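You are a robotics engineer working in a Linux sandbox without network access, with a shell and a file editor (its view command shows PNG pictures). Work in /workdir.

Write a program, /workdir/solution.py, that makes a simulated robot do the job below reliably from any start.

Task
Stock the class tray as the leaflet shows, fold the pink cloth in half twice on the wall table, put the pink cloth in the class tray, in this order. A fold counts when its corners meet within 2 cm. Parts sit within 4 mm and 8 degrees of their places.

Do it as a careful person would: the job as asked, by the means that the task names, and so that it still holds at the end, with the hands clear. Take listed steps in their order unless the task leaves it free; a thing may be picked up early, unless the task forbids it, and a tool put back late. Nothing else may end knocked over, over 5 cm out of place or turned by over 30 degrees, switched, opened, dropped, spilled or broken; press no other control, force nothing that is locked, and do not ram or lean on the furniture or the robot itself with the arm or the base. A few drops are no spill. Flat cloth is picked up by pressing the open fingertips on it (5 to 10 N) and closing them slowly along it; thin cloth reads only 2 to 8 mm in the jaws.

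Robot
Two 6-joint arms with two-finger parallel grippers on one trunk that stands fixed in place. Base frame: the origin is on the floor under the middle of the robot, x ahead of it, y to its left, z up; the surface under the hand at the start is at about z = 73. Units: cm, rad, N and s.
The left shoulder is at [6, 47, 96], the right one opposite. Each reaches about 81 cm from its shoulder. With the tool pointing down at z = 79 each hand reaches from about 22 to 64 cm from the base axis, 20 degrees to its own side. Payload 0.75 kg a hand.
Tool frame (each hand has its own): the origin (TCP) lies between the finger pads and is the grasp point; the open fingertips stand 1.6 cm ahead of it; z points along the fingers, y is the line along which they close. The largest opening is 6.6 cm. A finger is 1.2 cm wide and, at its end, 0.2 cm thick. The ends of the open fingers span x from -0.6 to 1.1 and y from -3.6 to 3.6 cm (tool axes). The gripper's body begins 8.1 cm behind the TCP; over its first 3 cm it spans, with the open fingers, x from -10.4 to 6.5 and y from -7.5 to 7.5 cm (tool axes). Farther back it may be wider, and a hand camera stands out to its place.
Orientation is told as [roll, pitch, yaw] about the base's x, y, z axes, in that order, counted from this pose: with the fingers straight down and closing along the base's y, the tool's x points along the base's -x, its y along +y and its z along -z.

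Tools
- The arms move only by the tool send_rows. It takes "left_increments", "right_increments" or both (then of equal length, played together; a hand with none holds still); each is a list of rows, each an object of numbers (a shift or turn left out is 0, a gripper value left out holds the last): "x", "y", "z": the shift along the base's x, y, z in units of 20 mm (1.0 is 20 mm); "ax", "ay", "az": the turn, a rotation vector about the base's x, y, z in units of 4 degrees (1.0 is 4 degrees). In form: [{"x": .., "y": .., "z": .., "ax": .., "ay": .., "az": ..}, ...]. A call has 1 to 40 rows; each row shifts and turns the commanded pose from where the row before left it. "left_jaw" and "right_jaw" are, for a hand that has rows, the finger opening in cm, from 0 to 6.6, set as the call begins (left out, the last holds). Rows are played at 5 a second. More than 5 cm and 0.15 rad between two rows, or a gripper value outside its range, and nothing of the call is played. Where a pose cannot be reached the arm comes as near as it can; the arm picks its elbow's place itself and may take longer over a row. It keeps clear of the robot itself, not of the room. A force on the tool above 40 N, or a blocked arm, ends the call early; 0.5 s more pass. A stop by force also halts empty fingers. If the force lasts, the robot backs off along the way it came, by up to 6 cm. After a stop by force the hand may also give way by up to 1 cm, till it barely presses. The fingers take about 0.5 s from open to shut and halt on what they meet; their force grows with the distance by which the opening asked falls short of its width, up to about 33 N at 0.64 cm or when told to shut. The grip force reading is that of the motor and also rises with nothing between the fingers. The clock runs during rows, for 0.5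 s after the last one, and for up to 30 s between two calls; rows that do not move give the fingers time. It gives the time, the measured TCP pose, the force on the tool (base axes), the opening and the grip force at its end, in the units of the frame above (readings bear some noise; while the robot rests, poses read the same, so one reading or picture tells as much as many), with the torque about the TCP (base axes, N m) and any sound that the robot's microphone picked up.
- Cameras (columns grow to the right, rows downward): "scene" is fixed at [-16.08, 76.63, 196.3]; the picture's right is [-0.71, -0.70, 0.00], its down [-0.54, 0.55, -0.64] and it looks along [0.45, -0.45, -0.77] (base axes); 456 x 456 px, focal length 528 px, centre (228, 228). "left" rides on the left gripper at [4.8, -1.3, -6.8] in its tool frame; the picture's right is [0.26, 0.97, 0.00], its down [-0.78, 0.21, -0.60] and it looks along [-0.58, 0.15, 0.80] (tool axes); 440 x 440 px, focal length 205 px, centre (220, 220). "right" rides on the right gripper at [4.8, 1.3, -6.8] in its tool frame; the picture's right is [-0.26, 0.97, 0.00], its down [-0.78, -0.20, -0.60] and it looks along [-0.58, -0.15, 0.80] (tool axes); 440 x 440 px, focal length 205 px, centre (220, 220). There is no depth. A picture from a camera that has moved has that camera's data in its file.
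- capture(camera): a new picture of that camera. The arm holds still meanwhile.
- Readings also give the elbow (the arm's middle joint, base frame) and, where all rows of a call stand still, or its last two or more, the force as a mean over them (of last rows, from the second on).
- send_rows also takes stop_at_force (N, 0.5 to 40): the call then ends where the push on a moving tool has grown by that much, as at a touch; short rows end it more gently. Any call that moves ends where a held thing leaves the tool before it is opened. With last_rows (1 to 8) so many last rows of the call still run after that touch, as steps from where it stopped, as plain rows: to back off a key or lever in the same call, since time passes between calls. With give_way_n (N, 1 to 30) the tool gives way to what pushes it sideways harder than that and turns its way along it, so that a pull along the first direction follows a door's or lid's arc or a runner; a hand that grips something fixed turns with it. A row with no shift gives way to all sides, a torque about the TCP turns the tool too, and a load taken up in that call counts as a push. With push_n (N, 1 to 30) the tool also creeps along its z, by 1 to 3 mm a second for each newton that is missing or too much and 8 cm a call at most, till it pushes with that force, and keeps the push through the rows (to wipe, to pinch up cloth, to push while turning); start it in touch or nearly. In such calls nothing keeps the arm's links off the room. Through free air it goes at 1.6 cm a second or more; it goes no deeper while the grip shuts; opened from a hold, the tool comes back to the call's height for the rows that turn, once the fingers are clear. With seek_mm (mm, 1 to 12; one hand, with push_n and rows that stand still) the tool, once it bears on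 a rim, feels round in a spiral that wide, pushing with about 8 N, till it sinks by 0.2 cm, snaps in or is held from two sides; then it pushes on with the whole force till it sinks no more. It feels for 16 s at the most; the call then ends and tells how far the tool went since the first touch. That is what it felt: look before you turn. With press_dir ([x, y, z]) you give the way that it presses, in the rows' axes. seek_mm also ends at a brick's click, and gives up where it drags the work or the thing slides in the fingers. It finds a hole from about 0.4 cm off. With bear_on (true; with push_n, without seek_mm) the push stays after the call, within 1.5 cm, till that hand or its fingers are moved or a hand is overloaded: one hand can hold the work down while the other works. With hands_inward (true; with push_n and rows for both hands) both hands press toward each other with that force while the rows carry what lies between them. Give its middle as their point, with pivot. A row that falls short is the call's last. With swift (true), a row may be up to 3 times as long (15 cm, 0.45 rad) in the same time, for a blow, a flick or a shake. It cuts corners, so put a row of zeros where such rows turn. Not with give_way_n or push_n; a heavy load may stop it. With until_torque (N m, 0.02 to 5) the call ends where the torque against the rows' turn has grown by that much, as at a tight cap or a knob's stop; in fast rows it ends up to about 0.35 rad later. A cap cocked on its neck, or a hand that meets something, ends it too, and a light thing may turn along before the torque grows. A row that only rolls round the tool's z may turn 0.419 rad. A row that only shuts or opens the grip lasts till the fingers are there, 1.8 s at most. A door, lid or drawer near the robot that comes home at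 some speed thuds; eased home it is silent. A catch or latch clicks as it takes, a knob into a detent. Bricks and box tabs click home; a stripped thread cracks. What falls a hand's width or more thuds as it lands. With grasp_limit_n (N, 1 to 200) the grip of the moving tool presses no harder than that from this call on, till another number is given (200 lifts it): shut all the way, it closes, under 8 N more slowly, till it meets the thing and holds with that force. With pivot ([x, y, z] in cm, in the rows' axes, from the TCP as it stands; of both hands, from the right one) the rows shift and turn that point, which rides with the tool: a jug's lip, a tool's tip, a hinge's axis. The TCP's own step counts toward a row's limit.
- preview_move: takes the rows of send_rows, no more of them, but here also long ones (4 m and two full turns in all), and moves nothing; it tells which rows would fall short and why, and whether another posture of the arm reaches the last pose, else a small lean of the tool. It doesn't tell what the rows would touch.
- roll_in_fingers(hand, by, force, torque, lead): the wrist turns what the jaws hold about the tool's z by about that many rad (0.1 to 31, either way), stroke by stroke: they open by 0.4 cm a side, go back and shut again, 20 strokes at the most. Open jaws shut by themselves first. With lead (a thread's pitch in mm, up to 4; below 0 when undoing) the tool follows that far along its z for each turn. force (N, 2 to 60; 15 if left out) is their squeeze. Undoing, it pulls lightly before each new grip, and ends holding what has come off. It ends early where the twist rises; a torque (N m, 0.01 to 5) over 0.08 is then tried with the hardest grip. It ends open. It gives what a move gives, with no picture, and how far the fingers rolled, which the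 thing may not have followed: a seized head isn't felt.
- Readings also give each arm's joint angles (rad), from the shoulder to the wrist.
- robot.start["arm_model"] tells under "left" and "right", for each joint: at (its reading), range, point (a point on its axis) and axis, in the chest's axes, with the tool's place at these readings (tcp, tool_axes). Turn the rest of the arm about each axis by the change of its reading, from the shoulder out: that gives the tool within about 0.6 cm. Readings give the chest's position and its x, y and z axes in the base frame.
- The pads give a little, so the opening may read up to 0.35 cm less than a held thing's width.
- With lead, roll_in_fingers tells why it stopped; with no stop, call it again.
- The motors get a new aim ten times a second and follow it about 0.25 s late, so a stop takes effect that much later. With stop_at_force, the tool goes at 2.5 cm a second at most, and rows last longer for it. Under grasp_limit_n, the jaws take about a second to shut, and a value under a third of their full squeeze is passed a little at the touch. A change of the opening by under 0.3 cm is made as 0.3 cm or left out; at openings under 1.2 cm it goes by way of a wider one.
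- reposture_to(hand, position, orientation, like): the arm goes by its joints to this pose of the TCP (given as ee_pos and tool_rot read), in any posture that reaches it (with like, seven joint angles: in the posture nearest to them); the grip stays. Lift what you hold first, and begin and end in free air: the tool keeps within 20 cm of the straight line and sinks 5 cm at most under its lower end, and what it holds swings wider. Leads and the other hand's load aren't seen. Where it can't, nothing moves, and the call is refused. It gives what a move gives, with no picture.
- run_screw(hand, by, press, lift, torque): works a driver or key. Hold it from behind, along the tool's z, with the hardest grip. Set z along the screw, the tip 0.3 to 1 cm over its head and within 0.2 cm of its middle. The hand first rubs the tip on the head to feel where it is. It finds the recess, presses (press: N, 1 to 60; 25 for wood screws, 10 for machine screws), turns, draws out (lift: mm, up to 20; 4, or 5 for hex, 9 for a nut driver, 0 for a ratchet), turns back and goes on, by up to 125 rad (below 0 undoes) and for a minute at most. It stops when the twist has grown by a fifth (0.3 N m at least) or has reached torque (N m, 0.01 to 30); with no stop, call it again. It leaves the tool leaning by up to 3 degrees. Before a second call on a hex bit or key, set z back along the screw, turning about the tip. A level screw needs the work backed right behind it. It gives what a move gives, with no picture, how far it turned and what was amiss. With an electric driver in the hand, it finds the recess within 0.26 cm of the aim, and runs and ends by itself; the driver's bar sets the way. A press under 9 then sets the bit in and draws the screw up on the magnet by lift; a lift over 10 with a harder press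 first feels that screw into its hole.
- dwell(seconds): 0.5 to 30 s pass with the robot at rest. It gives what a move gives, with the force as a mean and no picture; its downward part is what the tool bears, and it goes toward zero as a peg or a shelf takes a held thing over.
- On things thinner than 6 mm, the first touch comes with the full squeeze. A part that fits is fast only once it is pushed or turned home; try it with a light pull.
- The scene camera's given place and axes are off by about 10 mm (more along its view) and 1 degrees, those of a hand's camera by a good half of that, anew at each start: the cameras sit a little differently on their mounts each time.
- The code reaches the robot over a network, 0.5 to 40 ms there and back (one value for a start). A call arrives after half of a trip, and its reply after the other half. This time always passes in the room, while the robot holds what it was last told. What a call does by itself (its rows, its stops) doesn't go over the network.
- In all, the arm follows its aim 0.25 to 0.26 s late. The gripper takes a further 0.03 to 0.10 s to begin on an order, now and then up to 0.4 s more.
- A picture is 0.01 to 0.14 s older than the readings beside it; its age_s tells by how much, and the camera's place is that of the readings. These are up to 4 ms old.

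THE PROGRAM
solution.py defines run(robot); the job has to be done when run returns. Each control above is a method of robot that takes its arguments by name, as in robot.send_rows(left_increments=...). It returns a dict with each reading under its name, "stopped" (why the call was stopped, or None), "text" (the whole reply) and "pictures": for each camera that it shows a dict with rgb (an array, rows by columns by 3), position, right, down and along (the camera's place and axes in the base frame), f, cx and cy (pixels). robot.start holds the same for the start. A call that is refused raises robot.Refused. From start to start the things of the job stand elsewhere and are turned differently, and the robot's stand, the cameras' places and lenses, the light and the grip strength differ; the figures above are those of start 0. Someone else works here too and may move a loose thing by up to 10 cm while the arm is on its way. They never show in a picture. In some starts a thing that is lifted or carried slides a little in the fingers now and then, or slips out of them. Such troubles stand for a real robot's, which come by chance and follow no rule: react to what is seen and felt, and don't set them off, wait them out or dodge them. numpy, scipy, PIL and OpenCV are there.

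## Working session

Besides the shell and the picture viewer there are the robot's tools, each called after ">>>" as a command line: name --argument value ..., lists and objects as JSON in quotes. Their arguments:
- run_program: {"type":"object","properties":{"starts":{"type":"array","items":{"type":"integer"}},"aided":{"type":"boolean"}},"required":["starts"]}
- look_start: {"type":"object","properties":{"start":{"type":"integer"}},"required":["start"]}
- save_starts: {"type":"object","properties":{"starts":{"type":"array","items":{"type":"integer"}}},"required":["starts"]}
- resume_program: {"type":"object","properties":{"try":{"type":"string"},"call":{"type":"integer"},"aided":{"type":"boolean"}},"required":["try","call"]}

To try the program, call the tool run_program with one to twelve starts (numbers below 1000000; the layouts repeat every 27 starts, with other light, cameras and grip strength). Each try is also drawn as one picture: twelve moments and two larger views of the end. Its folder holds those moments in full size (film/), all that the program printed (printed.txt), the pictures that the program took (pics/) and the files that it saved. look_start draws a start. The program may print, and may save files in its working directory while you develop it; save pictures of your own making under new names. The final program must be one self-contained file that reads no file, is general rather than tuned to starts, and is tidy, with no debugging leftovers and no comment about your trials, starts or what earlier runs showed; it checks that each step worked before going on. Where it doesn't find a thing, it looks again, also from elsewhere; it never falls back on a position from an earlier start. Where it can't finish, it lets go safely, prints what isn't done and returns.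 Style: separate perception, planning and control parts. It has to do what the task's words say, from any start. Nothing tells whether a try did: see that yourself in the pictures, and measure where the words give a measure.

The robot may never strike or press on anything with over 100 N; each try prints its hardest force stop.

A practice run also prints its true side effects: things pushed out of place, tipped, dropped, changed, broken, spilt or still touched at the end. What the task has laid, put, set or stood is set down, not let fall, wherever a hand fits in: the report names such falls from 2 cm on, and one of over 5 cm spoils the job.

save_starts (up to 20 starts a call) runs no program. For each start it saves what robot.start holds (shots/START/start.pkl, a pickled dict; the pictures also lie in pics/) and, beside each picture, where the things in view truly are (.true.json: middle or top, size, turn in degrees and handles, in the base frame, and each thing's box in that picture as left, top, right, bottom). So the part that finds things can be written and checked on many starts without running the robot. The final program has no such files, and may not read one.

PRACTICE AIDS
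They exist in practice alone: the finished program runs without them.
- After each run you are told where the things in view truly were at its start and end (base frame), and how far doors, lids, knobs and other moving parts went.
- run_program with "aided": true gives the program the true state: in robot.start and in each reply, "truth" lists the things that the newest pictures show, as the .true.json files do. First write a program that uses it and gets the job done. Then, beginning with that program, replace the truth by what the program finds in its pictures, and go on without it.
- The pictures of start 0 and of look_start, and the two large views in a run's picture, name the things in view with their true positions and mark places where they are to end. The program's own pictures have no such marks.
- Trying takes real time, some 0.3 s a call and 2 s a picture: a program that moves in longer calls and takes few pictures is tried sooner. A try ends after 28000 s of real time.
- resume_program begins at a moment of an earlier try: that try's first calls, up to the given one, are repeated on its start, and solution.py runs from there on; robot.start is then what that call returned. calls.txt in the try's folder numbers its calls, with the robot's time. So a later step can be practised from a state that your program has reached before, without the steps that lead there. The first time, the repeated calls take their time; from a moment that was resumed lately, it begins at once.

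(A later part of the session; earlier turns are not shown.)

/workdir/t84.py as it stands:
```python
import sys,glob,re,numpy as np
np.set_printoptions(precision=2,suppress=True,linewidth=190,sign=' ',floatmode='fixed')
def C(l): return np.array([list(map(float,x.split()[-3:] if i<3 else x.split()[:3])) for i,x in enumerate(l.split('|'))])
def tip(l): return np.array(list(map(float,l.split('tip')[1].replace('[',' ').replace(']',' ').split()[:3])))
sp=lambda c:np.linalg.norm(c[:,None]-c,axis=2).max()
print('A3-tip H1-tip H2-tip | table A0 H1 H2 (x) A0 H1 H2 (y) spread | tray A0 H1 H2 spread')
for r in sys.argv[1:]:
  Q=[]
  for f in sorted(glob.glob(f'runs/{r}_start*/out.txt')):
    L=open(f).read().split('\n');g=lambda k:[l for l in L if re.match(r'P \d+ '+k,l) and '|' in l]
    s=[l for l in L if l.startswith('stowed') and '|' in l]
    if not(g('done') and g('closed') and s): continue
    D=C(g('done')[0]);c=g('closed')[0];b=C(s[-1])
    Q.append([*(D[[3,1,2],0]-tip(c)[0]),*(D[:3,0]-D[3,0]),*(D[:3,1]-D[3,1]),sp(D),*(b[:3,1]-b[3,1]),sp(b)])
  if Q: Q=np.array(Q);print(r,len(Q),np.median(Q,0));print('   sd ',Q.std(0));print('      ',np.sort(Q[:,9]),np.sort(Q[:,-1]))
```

>>> run_program --starts '[459,460,461,462,463,464,465,466,467,468,469,470]' --aided true

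```text
start 459: the program ran to its end; ended at 319 s after 214 calls; force stops 0; side effects: none; picture: runs/097_start459/film.png
truly, at the start (base frame, cm): class tray middle [53.4, -29.7, 76.4], turned -93.0 degrees; ribbon spool middle [43.7, 37.9, 74.5], turned 152.0 degrees; ribbon spool middle [48.1, 51.0, 74.2], turned -62.0 degrees; ribbon spool middle [45.3, 25.8, 73.9], turned 90.0 degrees; ribbon spool middle [36.4, 48.5, 74.4], turned -161.0 degrees; ribbon spool middle [73.2, 49.2, 73.9], turned -35.0 degrees; stamen tube middle [35.3, 34.2, 76.4], turned -33.0 degrees; stamen tube middle [38.0, 26.5, 73.9], turned 175.0 degrees; stamen tube middle [51.9, 33.8, 77.0], turned -110.0 degrees; stamen tube middle [72.5, 34.0, 76.4], turned -66.0 degrees; tint pot middle [57.7, 36.3, 75.7], turned -70.0 degrees; tint pot middle [59.5, 43.9, 75.7], turned 123.0 degrees; pink cloth middle [49.1, 2.8, 73.1], its own corners [[35.4, 19.5, 73.1], [34.9, -13.7, 73.1], [62.6, -13.5, 73.1], [63.2, 18.6, 73.1]], 98% lying open; wall table top [56.1, 5.0, 73.0], turned -90.0 degrees; class tray top [47.6, -29.5, 73.5], turned -93.0 degrees; leaflet middle [72.6, 7.3, 87.7], turned -88.0 degrees
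truly, at the end (base frame, cm): class tray middle [53.4, -29.8, 76.4], turned -93.0 degrees; ribbon spool middle [43.7, 37.9, 74.5], turned 152.0 degrees; ribbon spool middle [48.1, 51.0, 74.2], turned -62.0 degrees; ribbon spool middle [36.4, 48.5, 74.4], turned -161.0 degrees; ribbon spool middle [73.2, 49.2, 73.9], turned -35.0 degrees; stamen tube middle [72.5, 34.0, 76.4], turned -66.0 degrees; tint pot middle [57.7, 36.3, 75.7], turned -70.0 degrees; tint pot middle [59.5, 43.9, 75.7], turned 123.0 degrees; pink cloth middle [47.2, -30.1, 73.7], its own corners [[53.7, -22.3, 73.8], [54.5, -22.5, 73.7], [54.3, -23.0, 73.6], [53.9, -22.9, 73.8]], 26% lying open; wall table top [56.1, 5.0, 73.0], turned -90.0 degrees; class tray top [47.6, -29.5, 73.5], turned -93.0 degrees; parts board middle [52.2, 39.5, 74.1], turned -90.0 degrees
The tray is stocked and the folded cloth lies in it.

start 460: the program ran to its end; ended at 111 s after 92 calls; force stops 0; side effects: none; picture: runs/097_start460/film.png
truly, at the start (base frame, cm): class tray middle [58.3, -30.9, 76.4], turned -88.0 degrees; ribbon spool middle [35.8, 43.5, 74.3], turned 88.0 degrees; ribbon spool middle [53.8, 51.9, 73.9], turned 106.0 degrees; ribbon spool middle [40.4, 51.0, 74.2], turned -170.0 degrees; ribbon spool middle [48.6, 32.9, 74.5], turned -166.0 degrees; ribbon spool middle [40.9, 26.0, 73.9], turned -171.0 degrees; stamen tube middle [75.9, 39.3, 76.4], turned 57.0 degrees; stamen tube middle [56.9, 26.4, 73.9], turned 169.0 degrees; stamen tube middle [60.5, 52.0, 76.4], turned 2.0 degrees; stamen tube middle [47.2, 26.2, 76.4], turned -57.0 degrees; tint pot middle [74.5, 48.4, 75.1], turned 117.0 degrees; tint pot middle [53.3, 39.5, 75.7], turned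 138.0 degrees; pink cloth middle [51.6, 3.6, 73.1], its own corners [[36.9, 19.6, 73.1], [38.5, -13.7, 73.1], [66.3, -11.8, 73.4], [64.8, 20.3, 73.1]], 100% lying open; wall table top [56.1, 5.0, 73.0], turned -90.0 degrees; parts board middle [52.2, 39.5, 74.1], turned -90.0 degrees; leaflet middle [72.0, 7.2, 87.7], turned -90.0 degrees
truly, at the end (base frame, cm): class tray middle [58.3, -30.9, 76.4], turned -88.0 degrees; ribbon spool middle [35.8, 43.5, 74.3], turned 88.0 degrees; ribbon spool middle [53.8, 51.9, 73.9], turned 106.0 degrees; ribbon spool middle [40.4, 51.0, 74.2], turned -170.0 degrees; ribbon spool middle [48.6, 32.9, 74.5], turned -166.0 degrees; ribbon spool middle [40.9, 26.0, 73.9], turned -171.0 degrees; stamen tube middle [75.9, 39.3, 76.4], turned 57.0 degrees; stamen tube middle [56.9, 26.4, 73.9], turned 169.0 degrees; stamen tube middle [60.5, 52.0, 76.4], turned 2.0 degrees; stamen tube middle [47.2, 26.2, 76.4], turned -57.0 degrees; tint pot middle [74.5, 48.4, 75.1], turned 117.0 degrees; tint pot middle [53.3, 39.5, 75.7], turned 138.0 degrees; pink cloth middle [51.6, 3.6, 73.1], its own corners [[36.9, 19.6, 73.1], [38.5, -13.7, 73.1], [66.3, -11.8, 73.4], [64.8, 20.3, 73.1]], 100% lying open; wall table top [56.1, 5.0, 73.0], turned -90.0 degrees; class tray top [52.5, -31.0, 73.5], turned -88.0 degrees; parts board middle [52.2, 39.5, 74.1], turned -90.0 degrees
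Stopped, because the two hands' cameras do not agree on where the cloth is. Not done: stock the purple pot, stock the brown pot, stock the green spool, stock the white spool, stock the red spool, stock the yellow spool, stock the grey spool, stock the black tube, stock the orange tube, stock the cream tube, stock the pink tube, fold the cloth twice, put the cloth in the tray.

start 461: the program ran to its end; ended at 310 s after 215 calls; force stops 0; side effects: none; picture: runs/097_start461/film.png
truly, at the start (base frame, cm): class tray middle [57.0, -24.6, 76.4], turned -87.0 degrees; ribbon spool middle [52.1, 56.9, 73.9], turned 166.0 degrees; ribbon spool middle [74.0, 44.1, 73.9], turned -91.0 degrees; ribbon spool middle [38.1, 32.3, 73.9], turned -172.0 degrees; ribbon spool middle [50.8, 49.8, 74.5], turned 129.0 degrees; ribbon spool middle [72.7, 52.5, 73.9], turned -101.0 degrees; stamen tube middle [74.0, 36.9, 76.4], turned 88.0 degrees; stamen tube middle [34.1, 54.3, 76.4], turned -94.0 degrees; stamen tube middle [52.4, 30.9, 76.4], turned -92.0 degrees; stamen tube middle [66.8, 39.8, 77.0], turned 174.0 degrees; tint pot middle [63.2, 31.4, 75.1], turned 22.0 degrees; tint pot middle [40.2, 46.0, 75.7], turned -87.0 degrees; pink cloth middle [48.8, 8.4, 73.1], its own corners [[35.8, 25.7, 73.1], [33.9, -7.5, 73.1], [61.6, -8.5, 73.1], [63.6, 23.6, 73.1]], 100% lying open; wall table top [56.1, 10.0, 73.0], turned -90.0 degrees; class tray top [51.2, -24.9, 73.5], turned -87.0 degrees; parts board middle [52.2, 44.5, 74.1], turned -90.0 degrees
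truly, at the end (base frame, cm): class tray middle [57.0, -24.6, 76.4], turned -87.0 degrees; ribbon spool middle [52.1, 56.9, 73.9], turned 166.0 degrees; ribbon spool middle [74.0, 44.1, 73.9], turned -91.0 degrees; ribbon spool middle [38.1, 32.3, 73.9], turned -172.0 degrees; ribbon spool middle [50.8, 49.8, 74.5], turned 129.0 degrees; ribbon spool middle [72.7, 52.5, 73.9], turned -101.0 degrees; stamen tube middle [74.0, 36.9, 76.4], turned 88.0 degrees; stamen tube middle [34.1, 54.3, 76.4], turned -94.0 degrees; stamen tube middle [66.8, 39.8, 77.0], turned 174.0 degrees; tint pot middle [63.2, 31.4, 75.1], turned 22.0 degrees; tint pot middle [40.2, 46.0, 75.7], turned -87.0 degrees; pink cloth middle [51.0, -25.8, 73.7], its own corners [[56.7, -17.0, 73.7], [56.7, -17.3, 73.6], [56.8, -17.9, 73.6], [56.7, -17.4, 73.8]], 26% lying open; wall table top [56.1, 10.0, 73.0], turned -90.0 degrees; class tray top [51.2, -24.9, 73.5], turned -87.0 degrees; parts board middle [52.2, 44.5, 74.1], turned -90.0 degrees; leaflet middle [73.5, 11.5, 87.7], turned -90.0 degrees
The tray is stocked and the folded cloth lies in it.

start 462: the program ran to its end; ended at 403 s after 283 calls; force stops 0; side effects: none; picture: runs/097_start462/film.png
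truly, at the start (base frame, cm): class tray middle [51.9, -31.5, 76.4], turned -90.0 degrees; ribbon spool middle [51.1, 30.3, 74.5], turned -39.0 degrees; ribbon spool middle [44.3, 42.1, 74.5], turned 59.0 degrees; ribbon spool middle [42.8, 28.4, 74.3], turned -56.0 degrees; ribbon spool middle [66.1, 29.9, 73.9], turned 19.0 degrees; ribbon spool middle [69.2, 39.4, 73.9], turned 43.0 degrees; stamen tube middle [31.8, 31.0, 77.0], turned -46.0 degrees; stamen tube middle [36.4, 29.8, 77.0], turned 139.0 degrees; stamen tube middle [48.8, 51.8, 76.4], turned -14.0 degrees; stamen tube middle [69.7, 50.5, 76.4], turned -81.0 degrees; tint pot middle [33.9, 52.8, 75.1], turned 10.0 degrees; tint pot middle [42.2, 52.1, 75.1], turned -87.0 degrees; pink cloth middle [45.5, 3.9, 73.1], its own corners [[30.0, 19.0, 73.1], [33.2, -14.0, 73.1], [60.7, -10.8, 73.1], [57.8, 21.2, 73.1]], 99% lying open; wall table top [51.0, 5.0, 73.0], turned -90.0 degrees; class tray top [46.1, -31.5, 73.5], turned -90.0 degrees; parts board middle [46.7, 38.9, 74.1], turned -90.0 degrees
truly, at the end (base frame, cm): class tray middle [51.9, -31.5, 76.4], turned -90.0 degrees; ribbon spool middle [51.1, 30.3, 74.5], turned -39.0 degrees; ribbon spool middle [44.3, 42.1, 74.5], turned 59.0 degrees; ribbon spool middle [42.8, 28.4, 74.3], turned -56.0 degrees; ribbon spool middle [66.1, 29.9, 73.9], turned 19.0 degrees; ribbon spool middle [69.2, 39.4, 73.9], turned 43.0 degrees; stamen tube middle [31.8, 31.0, 77.0], turned -46.0 degrees; stamen tube middle [36.4, 29.8, 77.0], turned 139.0 degrees; stamen tube middle [48.8, 51.8, 76.4], turned -14.0 degrees; stamen tube middle [69.7, 50.5, 76.4], turned -81.0 degrees; tint pot middle [33.9, 52.8, 75.1], turned 10.0 degrees; tint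 pot middle [42.2, 52.1, 75.1], turned -87.0 degrees; pink cloth middle [45.5, -32.8, 73.8], its own corners [[51.1, -24.2, 73.6], [50.3, -23.6, 73.7], [48.1, -24.6, 73.6], [51.5, -24.6, 73.6]], 27% lying open; wall table top [51.0, 5.0, 73.0], turned -90.0 degrees; class tray top [46.1, -31.5, 73.5], turned -90.0 degrees; parts board middle [46.7, 38.9, 74.1], turned -90.0 degrees
The tray is stocked and the folded cloth lies in it.

start 463: the program ran to its end; ended at 311 s after 214 calls; force stops 0; side effects: none; picture: runs/097_start463/film.png
truly, at the start (base frame, cm): class tray middle [55.1, -29.8, 76.4], turned -89.0 degrees; ribbon spool middle [72.6, 33.5, 73.9], turned -86.0 degrees; ribbon spool middle [46.5, 51.0, 74.2], turned -174.0 degrees; ribbon spool middle [37.5, 48.3, 74.5], turned 25.0 degrees; ribbon spool middle [55.9, 44.5, 74.5], turned 57.0 degrees; ribbon spool middle [55.8, 30.5, 74.5], turned 140.0 degrees; stamen tube middle [56.1, 36.4, 77.0], turned -92.0 degrees; stamen tube middle [64.4, 52.2, 76.4], turned 81.0 degrees; stamen tube middle [33.4, 34.4, 76.4], turned 56.0 degrees; stamen tube middle [57.7, 52.2, 76.4], turned 152.0 degrees; tint pot middle [73.7, 43.4, 75.1], turned -152.0 degrees; tint pot middle [72.5, 52.7, 75.1], turned -40.0 degrees; pink cloth middle [48.2, 8.0, 73.1], its own corners [[34.5, 24.7, 73.1], [34.1, -8.5, 73.1], [61.8, -8.3, 73.1], [62.3, 23.9, 73.1]], 98% lying open; wall table top [56.0, 5.0, 73.0], turned -90.0 degrees; class tray top [49.4, -29.9, 73.5], turned -89.0 degrees; parts board middle [52.2, 39.5, 74.1], turned -90.0 degrees
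truly, at the end (base frame, cm): class tray middle [55.1, -29.8, 76.4], turned -89.0 degrees; ribbon spool middle [72.6, 33.5, 73.9], turned -86.0 degrees; ribbon spool middle [46.5, 51.0, 74.2], turned -174.0 degrees; ribbon spool middle [37.5, 48.3, 74.5], turned 25.0 degrees; ribbon spool middle [55.9, 44.5, 74.5], turned 57.0 degrees; ribbon spool middle [55.8, 30.5, 74.5], turned 140.0 degrees; stamen tube middle [56.1, 36.4, 77.0], turned -92.0 degrees; stamen tube middle [64.4, 52.2, 76.4], turned 81.0 degrees; stamen tube middle [33.4, 34.4, 76.4], turned 56.0 degrees; stamen tube middle [57.7, 52.2, 76.4], turned 152.0 degrees; tint pot middle [73.7, 43.4, 75.1], turned -152.0 degrees; tint pot middle [72.5, 52.7, 75.1], turned -40.0 degrees; pink cloth middle [48.3, -30.3, 73.7], its own corners [[54.2, -21.7, 73.7], [53.8, -21.6, 73.7], [53.9, -22.3, 73.6], [54.4, -22.0, 73.8]], 26% lying open; wall table top [56.0, 5.0, 73.0], turned -90.0 degrees; class tray top [49.4, -29.9, 73.5], turned -89.0 degrees; parts board middle [52.2, 39.5, 74.1], turned -90.0 degrees
The tray is stocked and the folded cloth lies in it.

start 464: the program ran to its end; ended at 315 s after 220 calls; force stops 0; side effects: none; picture: runs/097_start464/film.png
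truly, at the start (base frame, cm): class tray middle [58.0, -25.3, 76.4], turned -87.0 degrees; ribbon spool middle [48.1, 50.5, 74.5], turned 157.0 degrees; ribbon spool middle [74.6, 40.5, 73.9], turned -40.0 degrees; ribbon spool middle [45.7, 31.8, 73.9], turned 47.0 degrees; ribbon spool middle [59.6, 52.3, 74.5], turned -175.0 degrees; ribbon spool middle [69.0, 53.4, 74.3], turned 155.0 degrees; stamen tube middle [54.6, 30.7, 76.4], turned 79.0 degrees; stamen tube middle [53.0, 41.4, 77.0], turned -12.0 degrees; stamen tube middle [42.0, 58.5, 73.8], turned 0.0 degrees; stamen tube middle [54.5, 48.4, 77.0], turned 117.0 degrees; tint pot middle [57.1, 42.2, 75.7], turned -116.0 degrees; tint pot middle [47.6, 57.7, 75.1], turned 47.0 degrees; pink cloth middle [46.7, 11.4, 73.1], its own corners [[32.8, 27.9, 73.1], [32.8, -5.3, 73.1], [60.4, -4.7, 73.1], [60.6, 27.4, 73.1]], 98% lying open; wall table top [56.1, 10.0, 73.0], turned -90.0 degrees; class tray top [52.3, -25.6, 73.5], turned -87.0 degrees; parts board middle [52.2, 44.5, 74.1], turned -90.0 degrees
truly, at the end (base frame, cm): class tray middle [58.0, -25.3, 76.4], turned -87.0 degrees; ribbon spool middle [48.1, 50.5, 74.5], turned 157.0 degrees; ribbon spool middle [74.6, 40.5, 73.9], turned -40.0 degrees; ribbon spool middle [45.7, 31.8, 73.9], turned 47.0 degrees; ribbon spool middle [59.6, 52.3, 74.5], turned -175.0 degrees; ribbon spool middle [69.0, 53.4, 74.3], turned 155.0 degrees; stamen tube middle [53.0, 41.4, 77.0], turned -12.0 degrees; stamen tube middle [42.0, 58.5, 73.8], turned 0.0 degrees; stamen tube middle [54.5, 48.4, 77.0], turned 117.0 degrees; tint pot middle [57.1, 42.2, 75.7], turned -116.0 degrees; tint pot middle [47.6, 57.7, 75.1], turned 47.0 degrees; pink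 cloth middle [51.2, -26.0, 73.9], its own corners [[56.7, -17.1, 73.7], [56.8, -17.7, 73.7], [56.3, -17.9, 73.6], [57.2, -17.4, 73.8]], 26% lying open; wall table top [56.1, 10.0, 73.0], turned -90.0 degrees; class tray top [52.3, -25.6, 73.5], turned -87.0 degrees; parts board middle [52.2, 44.5, 74.1], turned -90.0 degrees; leaflet middle [73.5, 11.5, 87.7], turned -90.0 degrees
The tray is stocked and the folded cloth lies in it.

start 465: the program ran to its end; ended at 313 s after 208 calls; force stops 0; side effects: none; picture: runs/097_start465/film.png
truly, at the start (base frame, cm): class tray middle [54.1, -35.1, 76.4], turned 96.0 degrees; ribbon spool middle [31.1, 22.8, 74.2], turned 25.0 degrees; ribbon spool middle [40.9, 46.0, 74.2], turned -35.0 degrees; ribbon spool middle [30.4, 37.5, 74.3], turned -5.0 degrees; ribbon spool middle [69.5, 35.1, 73.9], turned -56.0 degrees; ribbon spool middle [54.4, 47.5, 73.9], turned -151.0 degrees; stamen tube middle [44.8, 29.5, 77.0], turned 24.0 degrees; stamen tube middle [66.1, 31.8, 73.8], turned 87.0 degrees; stamen tube middle [53.5, 26.3, 77.0], turned -6.0 degrees; stamen tube middle [44.4, 35.8, 77.0], turned -97.0 degrees; tint pot middle [32.3, 30.1, 75.7], turned -103.0 degrees; tint pot middle [68.1, 42.4, 75.1], turned -100.0 degrees; pink cloth middle [45.7, 1.5, 73.1], its own corners [[31.8, 18.0, 73.1], [31.7, -15.2, 73.1], [59.4, -14.6, 73.1], [59.6, 17.5, 73.1]], 98% lying open; wall table top [51.0, 0.0, 73.0], turned -90.0 degrees; class tray top [59.8, -34.5, 73.5], turned 96.0 degrees; parts board middle [47.2, 34.5, 74.1], turned -90.0 degrees
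truly, at the end (base frame, cm): class tray middle [54.1, -35.1, 76.4], turned 96.0 degrees; ribbon spool middle [31.1, 22.8, 74.2], turned 25.0 degrees; ribbon spool middle [40.9, 46.0, 74.2], turned -35.0 degrees; ribbon spool middle [30.4, 37.5, 74.3], turned -5.0 degrees; ribbon spool middle [69.5, 35.1, 73.9], turned -56.0 degrees; ribbon spool middle [54.4, 47.5, 73.9], turned -151.0 degrees; stamen tube middle [44.8, 29.5, 77.0], turned 24.0 degrees; stamen tube middle [66.1, 31.8, 73.8], turned 87.0 degrees; stamen tube middle [53.5, 26.3, 77.0], turned -6.0 degrees; stamen tube middle [44.4, 35.8, 77.0], turned -97.0 degrees; tint pot middle [32.3, 30.1, 75.7], turned -103.0 degrees; tint pot middle [68.1, 42.4, 75.1], turned -100.0 degrees; pink cloth middle [59.0, -35.0, 73.7], its own corners [[63.5, -25.6, 73.8], [63.8, -26.0, 73.7], [64.1, -26.4, 73.6], [63.6, -26.0, 73.9]], 26% lying open; wall table top [51.0, 0.0, 73.0], turned -90.0 degrees; class tray top [59.8, -34.5, 73.5], turned 96.0 degrees; parts board middle [47.2, 34.5, 74.1], turned -90.0 degrees
The tray is stocked and the folded cloth lies in it.

start 466: the program ran to its end; ended at 310 s after 216 calls; force stops 0; side effects: none; picture: runs/097_start466/film.png
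truly, at the start (base frame, cm): class tray middle [54.5, -26.6, 76.4], turned -91.0 degrees; ribbon spool middle [42.5, 40.8, 74.5], turned -165.0 degrees; ribbon spool middle [68.8, 44.6, 73.9], turned -164.0 degrees; ribbon spool middle [32.8, 49.5, 74.5], turned 48.0 degrees; ribbon spool middle [31.1, 57.0, 73.9], turned -33.0 degrees; ribbon spool middle [52.8, 47.0, 74.5], turned -5.0 degrees; stamen tube middle [53.0, 30.0, 76.4], turned -48.0 degrees; stamen tube middle [38.2, 56.5, 76.4], turned -63.0 degrees; stamen tube middle [51.9, 41.3, 77.0], turned -133.0 degrees; stamen tube middle [69.1, 54.2, 76.4], turned -60.0 degrees; tint pot middle [43.8, 56.1, 75.1], turned -10.0 degrees; tint pot middle [46.5, 31.4, 74.3], turned 5.0 degrees; pink cloth middle [42.4, 10.4, 73.1], its own corners [[28.1, 26.6, 73.1], [28.8, -6.6, 73.1], [56.5, -5.4, 73.1], [56.0, 26.7, 73.1]], 98% lying open; wall table top [51.0, 10.0, 73.0], turned -90.0 degrees; class tray top [48.8, -26.5, 73.5], turned -91.0 degrees; parts board middle [47.2, 44.5, 74.1], turned -90.0 degrees
truly, at the end (base frame, cm): class tray middle [54.5, -26.6, 76.4], turned -91.0 degrees; ribbon spool middle [42.5, 40.8, 74.5], turned -165.0 degrees; ribbon spool middle [68.8, 44.6, 73.9], turned -164.0 degrees; ribbon spool middle [32.8, 49.5, 74.5], turned 48.0 degrees; ribbon spool middle [31.1, 57.0, 73.9], turned -33.0 degrees; ribbon spool middle [52.8, 47.0, 74.5], turned -5.0 degrees; stamen tube middle [53.0, 30.0, 76.4], turned -48.0 degrees; stamen tube middle [38.2, 56.5, 76.4], turned -63.0 degrees; stamen tube middle [51.9, 41.3, 77.0], turned -133.0 degrees; stamen tube middle [69.1, 54.2, 76.4], turned -60.0 degrees; tint pot middle [43.8, 56.1, 75.1], turned -10.0 degrees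; pink cloth middle [47.6, -26.5, 73.8], its own corners [[53.2, -17.6, 73.7], [52.9, -17.5, 73.7], [52.8, -18.1, 73.6], [53.2, -18.3, 73.8]], 26% lying open; wall table top [51.0, 10.0, 73.0], turned -90.0 degrees; class tray top [48.8, -26.5, 73.5], turned -91.0 degrees; parts board middle [47.2, 44.5, 74.1], turned -90.0 degrees; leaflet middle [67.4, 8.0, 87.7], turned -88.0 degrees
The tray is stocked and the folded cloth lies in it.

start 467: the program ran to its end; ended at 323 s after 222 calls; force stops 0; side effects: none; picture: runs/097_start467/film.png
truly, at the start (base frame, cm): class tray middle [51.4, -34.0, 76.4], turned -88.0 degrees; ribbon spool middle [33.2, 46.8, 73.9], turned -4.0 degrees; ribbon spool middle [39.4, 37.7, 74.5], turned -78.0 degrees; ribbon spool middle [50.1, 23.2, 74.2], turned 14.0 degrees; ribbon spool middle [44.4, 49.2, 73.9], turned 100.0 degrees; ribbon spool middle [51.2, 31.5, 74.5], turned 122.0 degrees; stamen tube middle [28.8, 40.1, 76.4], turned 18.0 degrees; stamen tube middle [34.4, 28.7, 77.0], turned -81.0 degrees; stamen tube middle [68.0, 40.3, 76.4], turned -100.0 degrees; stamen tube middle [33.6, 38.5, 77.0], turned 139.0 degrees; tint pot middle [44.3, 30.5, 75.7], turned 82.0 degrees; tint pot middle [38.6, 27.1, 75.7], turned -45.0 degrees; pink cloth middle [44.7, -2.9, 73.1], its own corners [[29.9, 12.8, 73.1], [31.7, -20.3, 73.1], [59.3, -18.2, 73.1], [57.7, 13.8, 73.1]], 99% lying open; wall table top [51.0, 0.0, 73.0], turned -90.0 degrees; class tray top [45.6, -34.2, 73.5], turned -88.0 degrees; leaflet middle [67.0, 1.2, 87.7], turned -91.0 degrees
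truly, at the end (base frame, cm): class tray middle [51.4, -34.0, 76.4], turned -88.0 degrees; ribbon spool middle [33.2, 46.8, 73.9], turned -4.0 degrees; ribbon spool middle [39.4, 37.7, 74.5], turned -78.0 degrees; ribbon spool middle [44.4, 49.2, 73.9], turned 100.0 degrees; stamen tube middle [28.8, 40.1, 76.4], turned 18.0 degrees; stamen tube middle [34.4, 28.7, 77.0], turned -81.0 degrees; stamen tube middle [68.0, 40.3, 76.4], turned -100.0 degrees; stamen tube middle [33.6, 38.5, 77.0], turned 139.0 degrees; tint pot middle [44.3, 30.5, 75.7], turned 82.0 degrees; tint pot middle [38.6, 27.1, 75.7], turned -45.0 degrees; pink cloth middle [44.4, -34.6, 73.7], its own corners [[50.0, -25.9, 73.8], [50.0, -26.0, 73.7], [49.8, -26.3, 73.6], [50.1, -26.1, 73.9]], 26% lying open; wall table top [51.0, 0.0, 73.0], turned -90.0 degrees; class tray top [45.6, -34.2, 73.5], turned -88.0 degrees; parts board middle [47.2, 34.5, 74.1], turned -90.0 degrees; leaflet middle [67.0, 1.2, 87.7], turned -91.0 degrees
The tray is stocked and the folded cloth lies in it.

start 468: the program ran to its end; ended at 317 s after 217 calls; force stops 0; side effects: none; picture: runs/097_start468/film.png
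truly, at the start (base frame, cm): class tray middle [55.5, -29.2, 76.4], turned -89.0 degrees; ribbon spool middle [43.2, 26.3, 73.9], turned 86.0 degrees; ribbon spool middle [48.1, 45.2, 74.5], turned -62.0 degrees; ribbon spool middle [38.8, 32.4, 74.5], turned 3.0 degrees; ribbon spool middle [58.2, 37.9, 74.5], turned -66.0 degrees; ribbon spool middle [57.0, 47.8, 74.5], turned -164.0 degrees; stamen tube middle [77.0, 37.8, 76.4], turned -12.0 degrees; stamen tube middle [65.8, 31.2, 77.0], turned 8.0 degrees; stamen tube middle [37.0, 51.1, 76.4], turned 142.0 degrees; stamen tube middle [72.3, 34.2, 76.4], turned 17.0 degrees; tint pot middle [61.3, 30.8, 75.7], turned -177.0 degrees; tint pot middle [70.4, 52.3, 75.1], turned -5.0 degrees; pink cloth middle [46.6, 1.2, 73.1], its own corners [[32.8, 17.8, 73.1], [32.5, -15.4, 73.1], [60.2, -15.0, 73.1], [60.6, 17.1, 73.1]], 99% lying open; wall table top [56.1, 5.0, 73.0], turned -90.0 degrees
truly, at the end (base frame, cm): class tray middle [55.5, -29.2, 76.4], turned -89.0 degrees; ribbon spool middle [43.2, 26.3, 73.9], turned 86.0 degrees; ribbon spool middle [48.1, 45.2, 74.5], turned -62.0 degrees; ribbon spool middle [38.8, 32.4, 74.5], turned 3.0 degrees; ribbon spool middle [58.2, 37.9, 74.5], turned -66.0 degrees; ribbon spool middle [57.0, 47.8, 74.5], turned -164.0 degrees; stamen tube middle [77.0, 37.8, 76.4], turned -12.0 degrees; stamen tube middle [65.8, 31.2, 77.0], turned 8.0 degrees; stamen tube middle [37.0, 51.1, 76.4], turned 142.0 degrees; stamen tube middle [72.3, 34.2, 76.4], turned 17.0 degrees; tint pot middle [61.3, 30.8, 75.7], turned -177.0 degrees; tint pot middle [70.4, 52.3, 75.1], turned -5.0 degrees; pink cloth middle [48.7, -29.6, 73.7], its own corners [[54.6, -20.9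, 73.7], [53.9, -20.9, 73.6], [54.2, -21.6, 73.6], [54.8, -21.2, 73.7]], 27% lying open; wall table top [56.1, 5.0, 73.0], turned -90.0 degrees; class tray top [49.8, -29.3, 73.5], turned -89.0 degrees; parts board middle [52.2, 39.5, 74.1], turned -90.0 degrees
The tray is stocked and the folded cloth lies in it.

start 469: the program ran to its end; ended at 322 s after 220 calls; force stops 0; side effects: none; picture: runs/097_start469/film.png
truly, at the start (base frame, cm): class tray middle [57.0, -39.4, 76.4], turned -90.0 degrees; ribbon spool middle [35.7, 25.1, 74.3], turned 1.0 degrees; ribbon spool middle [47.2, 17.1, 73.9], turned -57.0 degrees; ribbon spool middle [34.9, 35.7, 74.2], turned -27.0 degrees; ribbon spool middle [56.9, 21.9, 74.5], turned 44.0 degrees; ribbon spool middle [59.4, 30.6, 74.5], turned 50.0 degrees; stamen tube middle [71.1, 26.8, 73.8], turned 89.0 degrees; stamen tube middle [64.2, 14.1, 76.4], turned -87.0 degrees; stamen tube middle [37.3, 41.8, 76.4], turned 129.0 degrees; stamen tube middle [75.1, 33.4, 76.4], turned -65.0 degrees; tint pot middle [41.9, 33.0, 75.7], turned -7.0 degrees; tint pot middle [50.6, 31.7, 75.7], turned -15.0 degrees; pink cloth middle [50.6, -5.6, 73.1], its own corners [[38.4, 12.2, 73.1], [35.0, -20.8, 73.1], [62.6, -23.0, 73.1], [66.1, 8.9, 73.1]], 99% lying open; wall table top [56.0, -5.0, 73.0], turned -90.0 degrees; class tray top [51.3, -39.4, 73.5], turned -90.0 degrees; parts board middle [52.2, 29.5, 74.1], turned -90.0 degrees
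truly, at the end (base frame, cm): class tray middle [57.0, -39.4, 76.4], turned -90.0 degrees; ribbon spool middle [35.7, 25.1, 74.3], turned 1.0 degrees; ribbon spool middle [47.2, 17.1, 73.9], turned -57.0 degrees; ribbon spool middle [56.9, 21.9, 74.5], turned 44.0 degrees; stamen tube middle [71.1, 26.8, 73.8], turned 89.0 degrees; stamen tube middle [64.2, 14.1, 76.4], turned -87.0 degrees; stamen tube middle [37.3, 41.8, 76.4], turned 129.0 degrees; stamen tube middle [75.1, 33.4, 76.4], turned -65.0 degrees; pink cloth middle [49.9, -39.7, 73.8], its own corners [[55.8, -31.0, 73.7], [55.6, -31.4, 73.6], [55.7, -31.7, 73.6], [55.9, -31.3, 73.8]], 26% lying open; wall table top [56.0, -5.0, 73.0], turned -90.0 degrees; class tray top [51.3, -39.4, 73.5], turned -90.0 degrees; parts board middle [52.2, 29.5, 74.1], turned -90.0 degrees; leaflet middle [73.7, -4.9, 87.7], turned -90.0 degrees
The tray is stocked and the folded cloth lies in it.

start 470: the program ran to its end; ended at 313 s after 217 calls; force stops 0; side effects: none; picture: runs/097_start470/film.png
truly, at the start (base frame, cm): class tray middle [49.5, -26.5, 76.4], turned -91.0 degrees; ribbon spool middle [32.8, 58.8, 73.9], turned -67.0 degrees; ribbon spool middle [41.3, 57.9, 73.9], turned 71.0 degrees; ribbon spool middle [29.8, 48.5, 74.2], turned 97.0 degrees; ribbon spool middle [67.4, 44.4, 73.9], turned 114.0 degrees; ribbon spool middle [36.9, 45.5, 74.5], turned -173.0 degrees; stamen tube middle [56.1, 43.2, 77.0], turned -44.0 degrees; stamen tube middle [46.2, 46.2, 77.0], turned 144.0 degrees; stamen tube middle [61.6, 50.9, 77.0], turned -179.0 degrees; stamen tube middle [47.2, 30.2, 76.4], turned 177.0 degrees; tint pot middle [32.6, 31.5, 74.3], turned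 -171.0 degrees; tint pot middle [56.9, 56.0, 75.1], turned -115.0 degrees; pink cloth middle [44.3, 8.7, 73.1], its own corners [[29.0, 24.0, 73.1], [31.8, -9.1, 73.1], [59.3, -6.2, 73.1], [56.8, 25.8, 73.1]], 99% lying open; wall table top [51.1, 10.0, 73.0], turned -90.0 degrees; class tray top [43.7, -26.5, 73.5], turned -91.0 degrees; parts board middle [47.2, 44.5, 74.1], turned -90.0 degrees
truly, at the end (base frame, cm): class tray middle [49.5, -26.5, 76.4], turned -91.0 degrees; ribbon spool middle [29.8, 48.5, 74.2], turned 97.0 degrees; ribbon spool middle [67.4, 44.4, 73.9], turned 114.0 degrees; ribbon spool middle [36.9, 45.5, 74.5], turned -173.0 degrees; stamen tube middle [56.1, 43.2, 77.0], turned -44.0 degrees; stamen tube middle [61.6, 50.9, 77.0], turned -179.0 degrees; stamen tube middle [47.2, 30.2, 76.4], turned 177.0 degrees; tint pot middle [32.6, 31.5, 74.3], turned -171.0 degrees; tint pot middle [56.9, 56.0, 75.1], turned -115.0 degrees; pink cloth middle [42.5, -27.0, 73.8], its own corners [[49.1, -18.9, 73.6], [48.3, -18.6, 73.6], [45.5, -19.4, 73.6], [49.2, -19.2, 73.7]], 26% lying open; wall table top [51.1, 10.0, 73.0], turned -90.0 degrees; class tray top [43.7, -26.5, 73.5], turned -91.0 degrees; parts board middle [47.2, 44.5, 74.1], turned -90.0 degrees
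The tray is stocked and the folded cloth lies in it.
```

```bash
cd /workdir; python t47.py 097; python t85.py 097; python t84.py 097; grep -c "TROUBLE scoop" runs/097*/out.txt | tr '\n' ' ' | sed 's/runs.097_start//g; s/.out.txt//g'; grep -h missing runs/097*/out.txt | tr '\n' ' '
```

```text
097_459  1 hang [ 10.6  12.5  12.7  12.6] strip [-0.7  0.3] x [ 0.8  0.9  1.0] y [-0.5  0.5 -0.4] 1.1 tray [ 0.6  0.4 -0.1] [-0.2  0.6  0.4] 0.9 0.25
097_460  0 meras do not agree on where the cloth is
097_461  1 hang [ 12.4  12.5  12.3  11.9] strip [ 0.1  0.7] x [ 0.3  0.3  0.3] y [ 0.2  0.2 -0.2] 0.4 tray [ 0.4  0.1 -0.5] [ 0.0  0.0  0.1] 0.9 0.24
097_462  1 hang [ 12.1  12.7  12.7  12.5] strip [-0.2  0.2] x [ 0.4  0.8  1.0] y [-0.1 -0.4 -0.8] 1.3 tray [ 0.4  1.0  0.0] [-0.4 -1.2 -3.4] 3.4 0.24
097_463  1 hang [ 12.5  12.7  12.6  12.6] strip [-0.1  0.2] x [ 0.4  0.3  0.8] y [ 0.0 -0.3 -0.8] 1.1 tray [ 0.3  0.4 -0.3] [-0.2 -0.6 -0.5] 0.7 0.24
097_464  1 hang [ 12.5  12.6  12.5  12.5] strip [-0.4  0.3] x [ 0.4 -0.3  0.0] y [-0.4  0.2 -0.4] 0.9 tray [ 0.3 -0.3 -0.5] [-0.5 -0.4 -0.9] 1.0 0.26
097_465  1 hang [ 12.6  12.6  12.6  12.4] strip [-0.2  0.3] x [ 0.8  0.5  0.9] y [-0.3  0.2 -0.4] 1.0 tray [ 0.4  0.0 -0.4] [-0.1  0.2  0.5] 1.0 0.24
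097_466  1 hang [ 12.7  12.8  12.7  12.6] strip [ 0.3  0.7] x [ 0.7  1.2  0.5] y [ 0.4 -0.4 -1.2] 1.6 tray [ 0.7  0.8  0.2] [ 0.0 -0.3 -0.4] 0.9 0.40
097_467  1 hang [ 12.3  12.5  12.4  12.3] strip [-0.6  0.3] x [ 0.6  0.0  0.6] y [-0.5  0.1 -0.8] 1.1 tray [ 0.2  0.1 -0.2] [-0.1 -0.1 -0.3] 0.4 0.27
097_468  1 hang [ 12.3  12.6  12.4  12.3] strip [ 0.1  0.3] x [ 0.3  0.1  0.3] y [ 0.1 -0.1 -0.5] 0.6 tray [ 0.3  0.3 -0.4] [-0.2 -0.9 -0.6] 0.9 0.25
097_469  1 hang [ 12.5  12.6  12.7  12.6] strip [-0.1  0.2] x [ 0.4  0.5  0.6] y [-0.1 -0.6 -1.2] 1.3 tray [ 0.3 -0.1 -0.4] [-0.1 -0.3 -0.2] 0.7 0.26
097_470  1 hang [ 12.3  12.5  12.7  12.6] strip [-0.1  0.3] x [ 0.4  0.7  0.8] y [-0.1 -0.4 -0.9] 1.2 tray [ 0.3  0.6 -0.2] [-0.1 -0.9 -3.7] 3.7 0.25
097_462  low -0.45 miss -0.02 over [ 1.5  1.4] z [-0.2 -0.6] under [ 1.3  1.1] bite [ 1.3  1.1] done [ 0.8  1.0] [-0.4 -0.8] tray [ 1.0  0.0]
097_463  low -0.45 miss 0.06 over [ 1.7  1.5] z [-0.5 -0.9] under [ 1.6  1.3] bite [ 1.3  1.1] done [ 0.3  0.8] [-0.3 -0.8] tray [ 0.4 -0.3]
097_465  low -0.45 miss 0.07 over [ 1.6  1.7] z [-0.4 -0.8] under [ 1.4  1.3] bite [ 1.2  1.3] done [ 0.5  0.9] [ 0.2 -0.4] tray [ 0.0 -0.4]
097_459  low -0.25 miss 0.08 over [ 1.7  1.8] z [-0.2 -0.7] under [ 1.5  1.5] bite [ 1.1  1.3] done [ 0.9  1.0] [ 0.5 -0.4] tray [ 0.4 -0.1]
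097_469  low -0.25 miss 0.02 over [ 2.0  1.8] z [-0.6 -1.0] under [ 2.0  1.7] bite [ 1.6  1.6] done [ 0.5  0.6] [-0.6 -1.2] tray [-0.1 -0.4]
097_466  low 0.15 miss -0.1 over [ 2.6  1.9] z [-1.4 -2.1] under [ 3.2  0.8] bite [ 2.9  1.2] done [ 1.2  0.5] [-0.4 -1.2] tray [ 0.8  0.2]
097_468  low -0.05 miss -0.12 over [ 2.1  2.0] z [-0.5 -0.8] under [ 1.9  1.7] bite [ 1.5  1.5] done [ 0.1  0.3] [-0.1 -0.5] tray [ 0.3 -0.4]
097_461  low -0.05 miss -0.22 over [ 2.2  2.1] z [-1.4 -1.5] under [ 2.3  1.8] bite [ 1.9  1.6] done [ 0.3  0.3] [ 0.2 -0.2] tray [ 0.1 -0.5]
097_464  low 0.15 miss 0.01 over [ 2.1  2.2] z [-0.3 -0.7] under [ 2.0  2.0] bite [ 1.6  1.8] done [-0.3  0.0] [ 0.2 -0.4] tray [-0.3 -0.5]
097_467  low 0.15 miss 0.15 over [ 2.1  2.2] z [-0.2 -0.7] under [ 1.9  1.8] bite [ 1.6  1.7] done [ 0.0  0.6] [ 0.1 -0.8] tray [ 0.1 -0.2]
097_470  low -0.25 miss -0.44 over [ 2.3  2.2] z [-0.8 -1.2] under [ 1.8  1.6] bite [ 1.4  1.5] done [ 0.7  0.8] [-0.4 -0.9] tray [ 0.6 -0.2]
A3-tip H1-tip H2-tip | table A0 H1 H2 (x) A0 H1 H2 (y) spread | tray A0 H1 H2 spread
097 11 [ 2.51  2.96  3.00  0.40  0.50  0.60 -0.10 -0.10 -0.80  1.12  0.30  0.30 -0.30  0.94]
   sd  [ 0.33  0.46  0.48  0.18  0.41  0.31  0.28  0.33  0.32  0.41  0.14  0.37  0.21  1.05]
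       [ 0.54  0.66  0.93  1.03  1.10  1.12  1.24  1.30  1.40  1.45  2.14] [ 0.49  0.71  0.73  0.86  0.91  0.94  0.95  1.02  1.05  3.40  3.71]
459:0 460:0 461:0 462:3 463:0 464:0 465:0 466:0 467:0 468:0 469:0 470:0   missing 0.47   missing 0.08   missing 0.90   missing -0.22   missing 0.31   missing -0.02   missing 0.86   missing 0.06   missing 0.79   missing 0.27   missing 0.01   missing 0.07   missing 0.22   missing -0.10   missing 0.46   missing 0.15   missing 1.22   missing -0.12   missing 0.28   missing 0.02   missing 0.42   missing -0.44 
```

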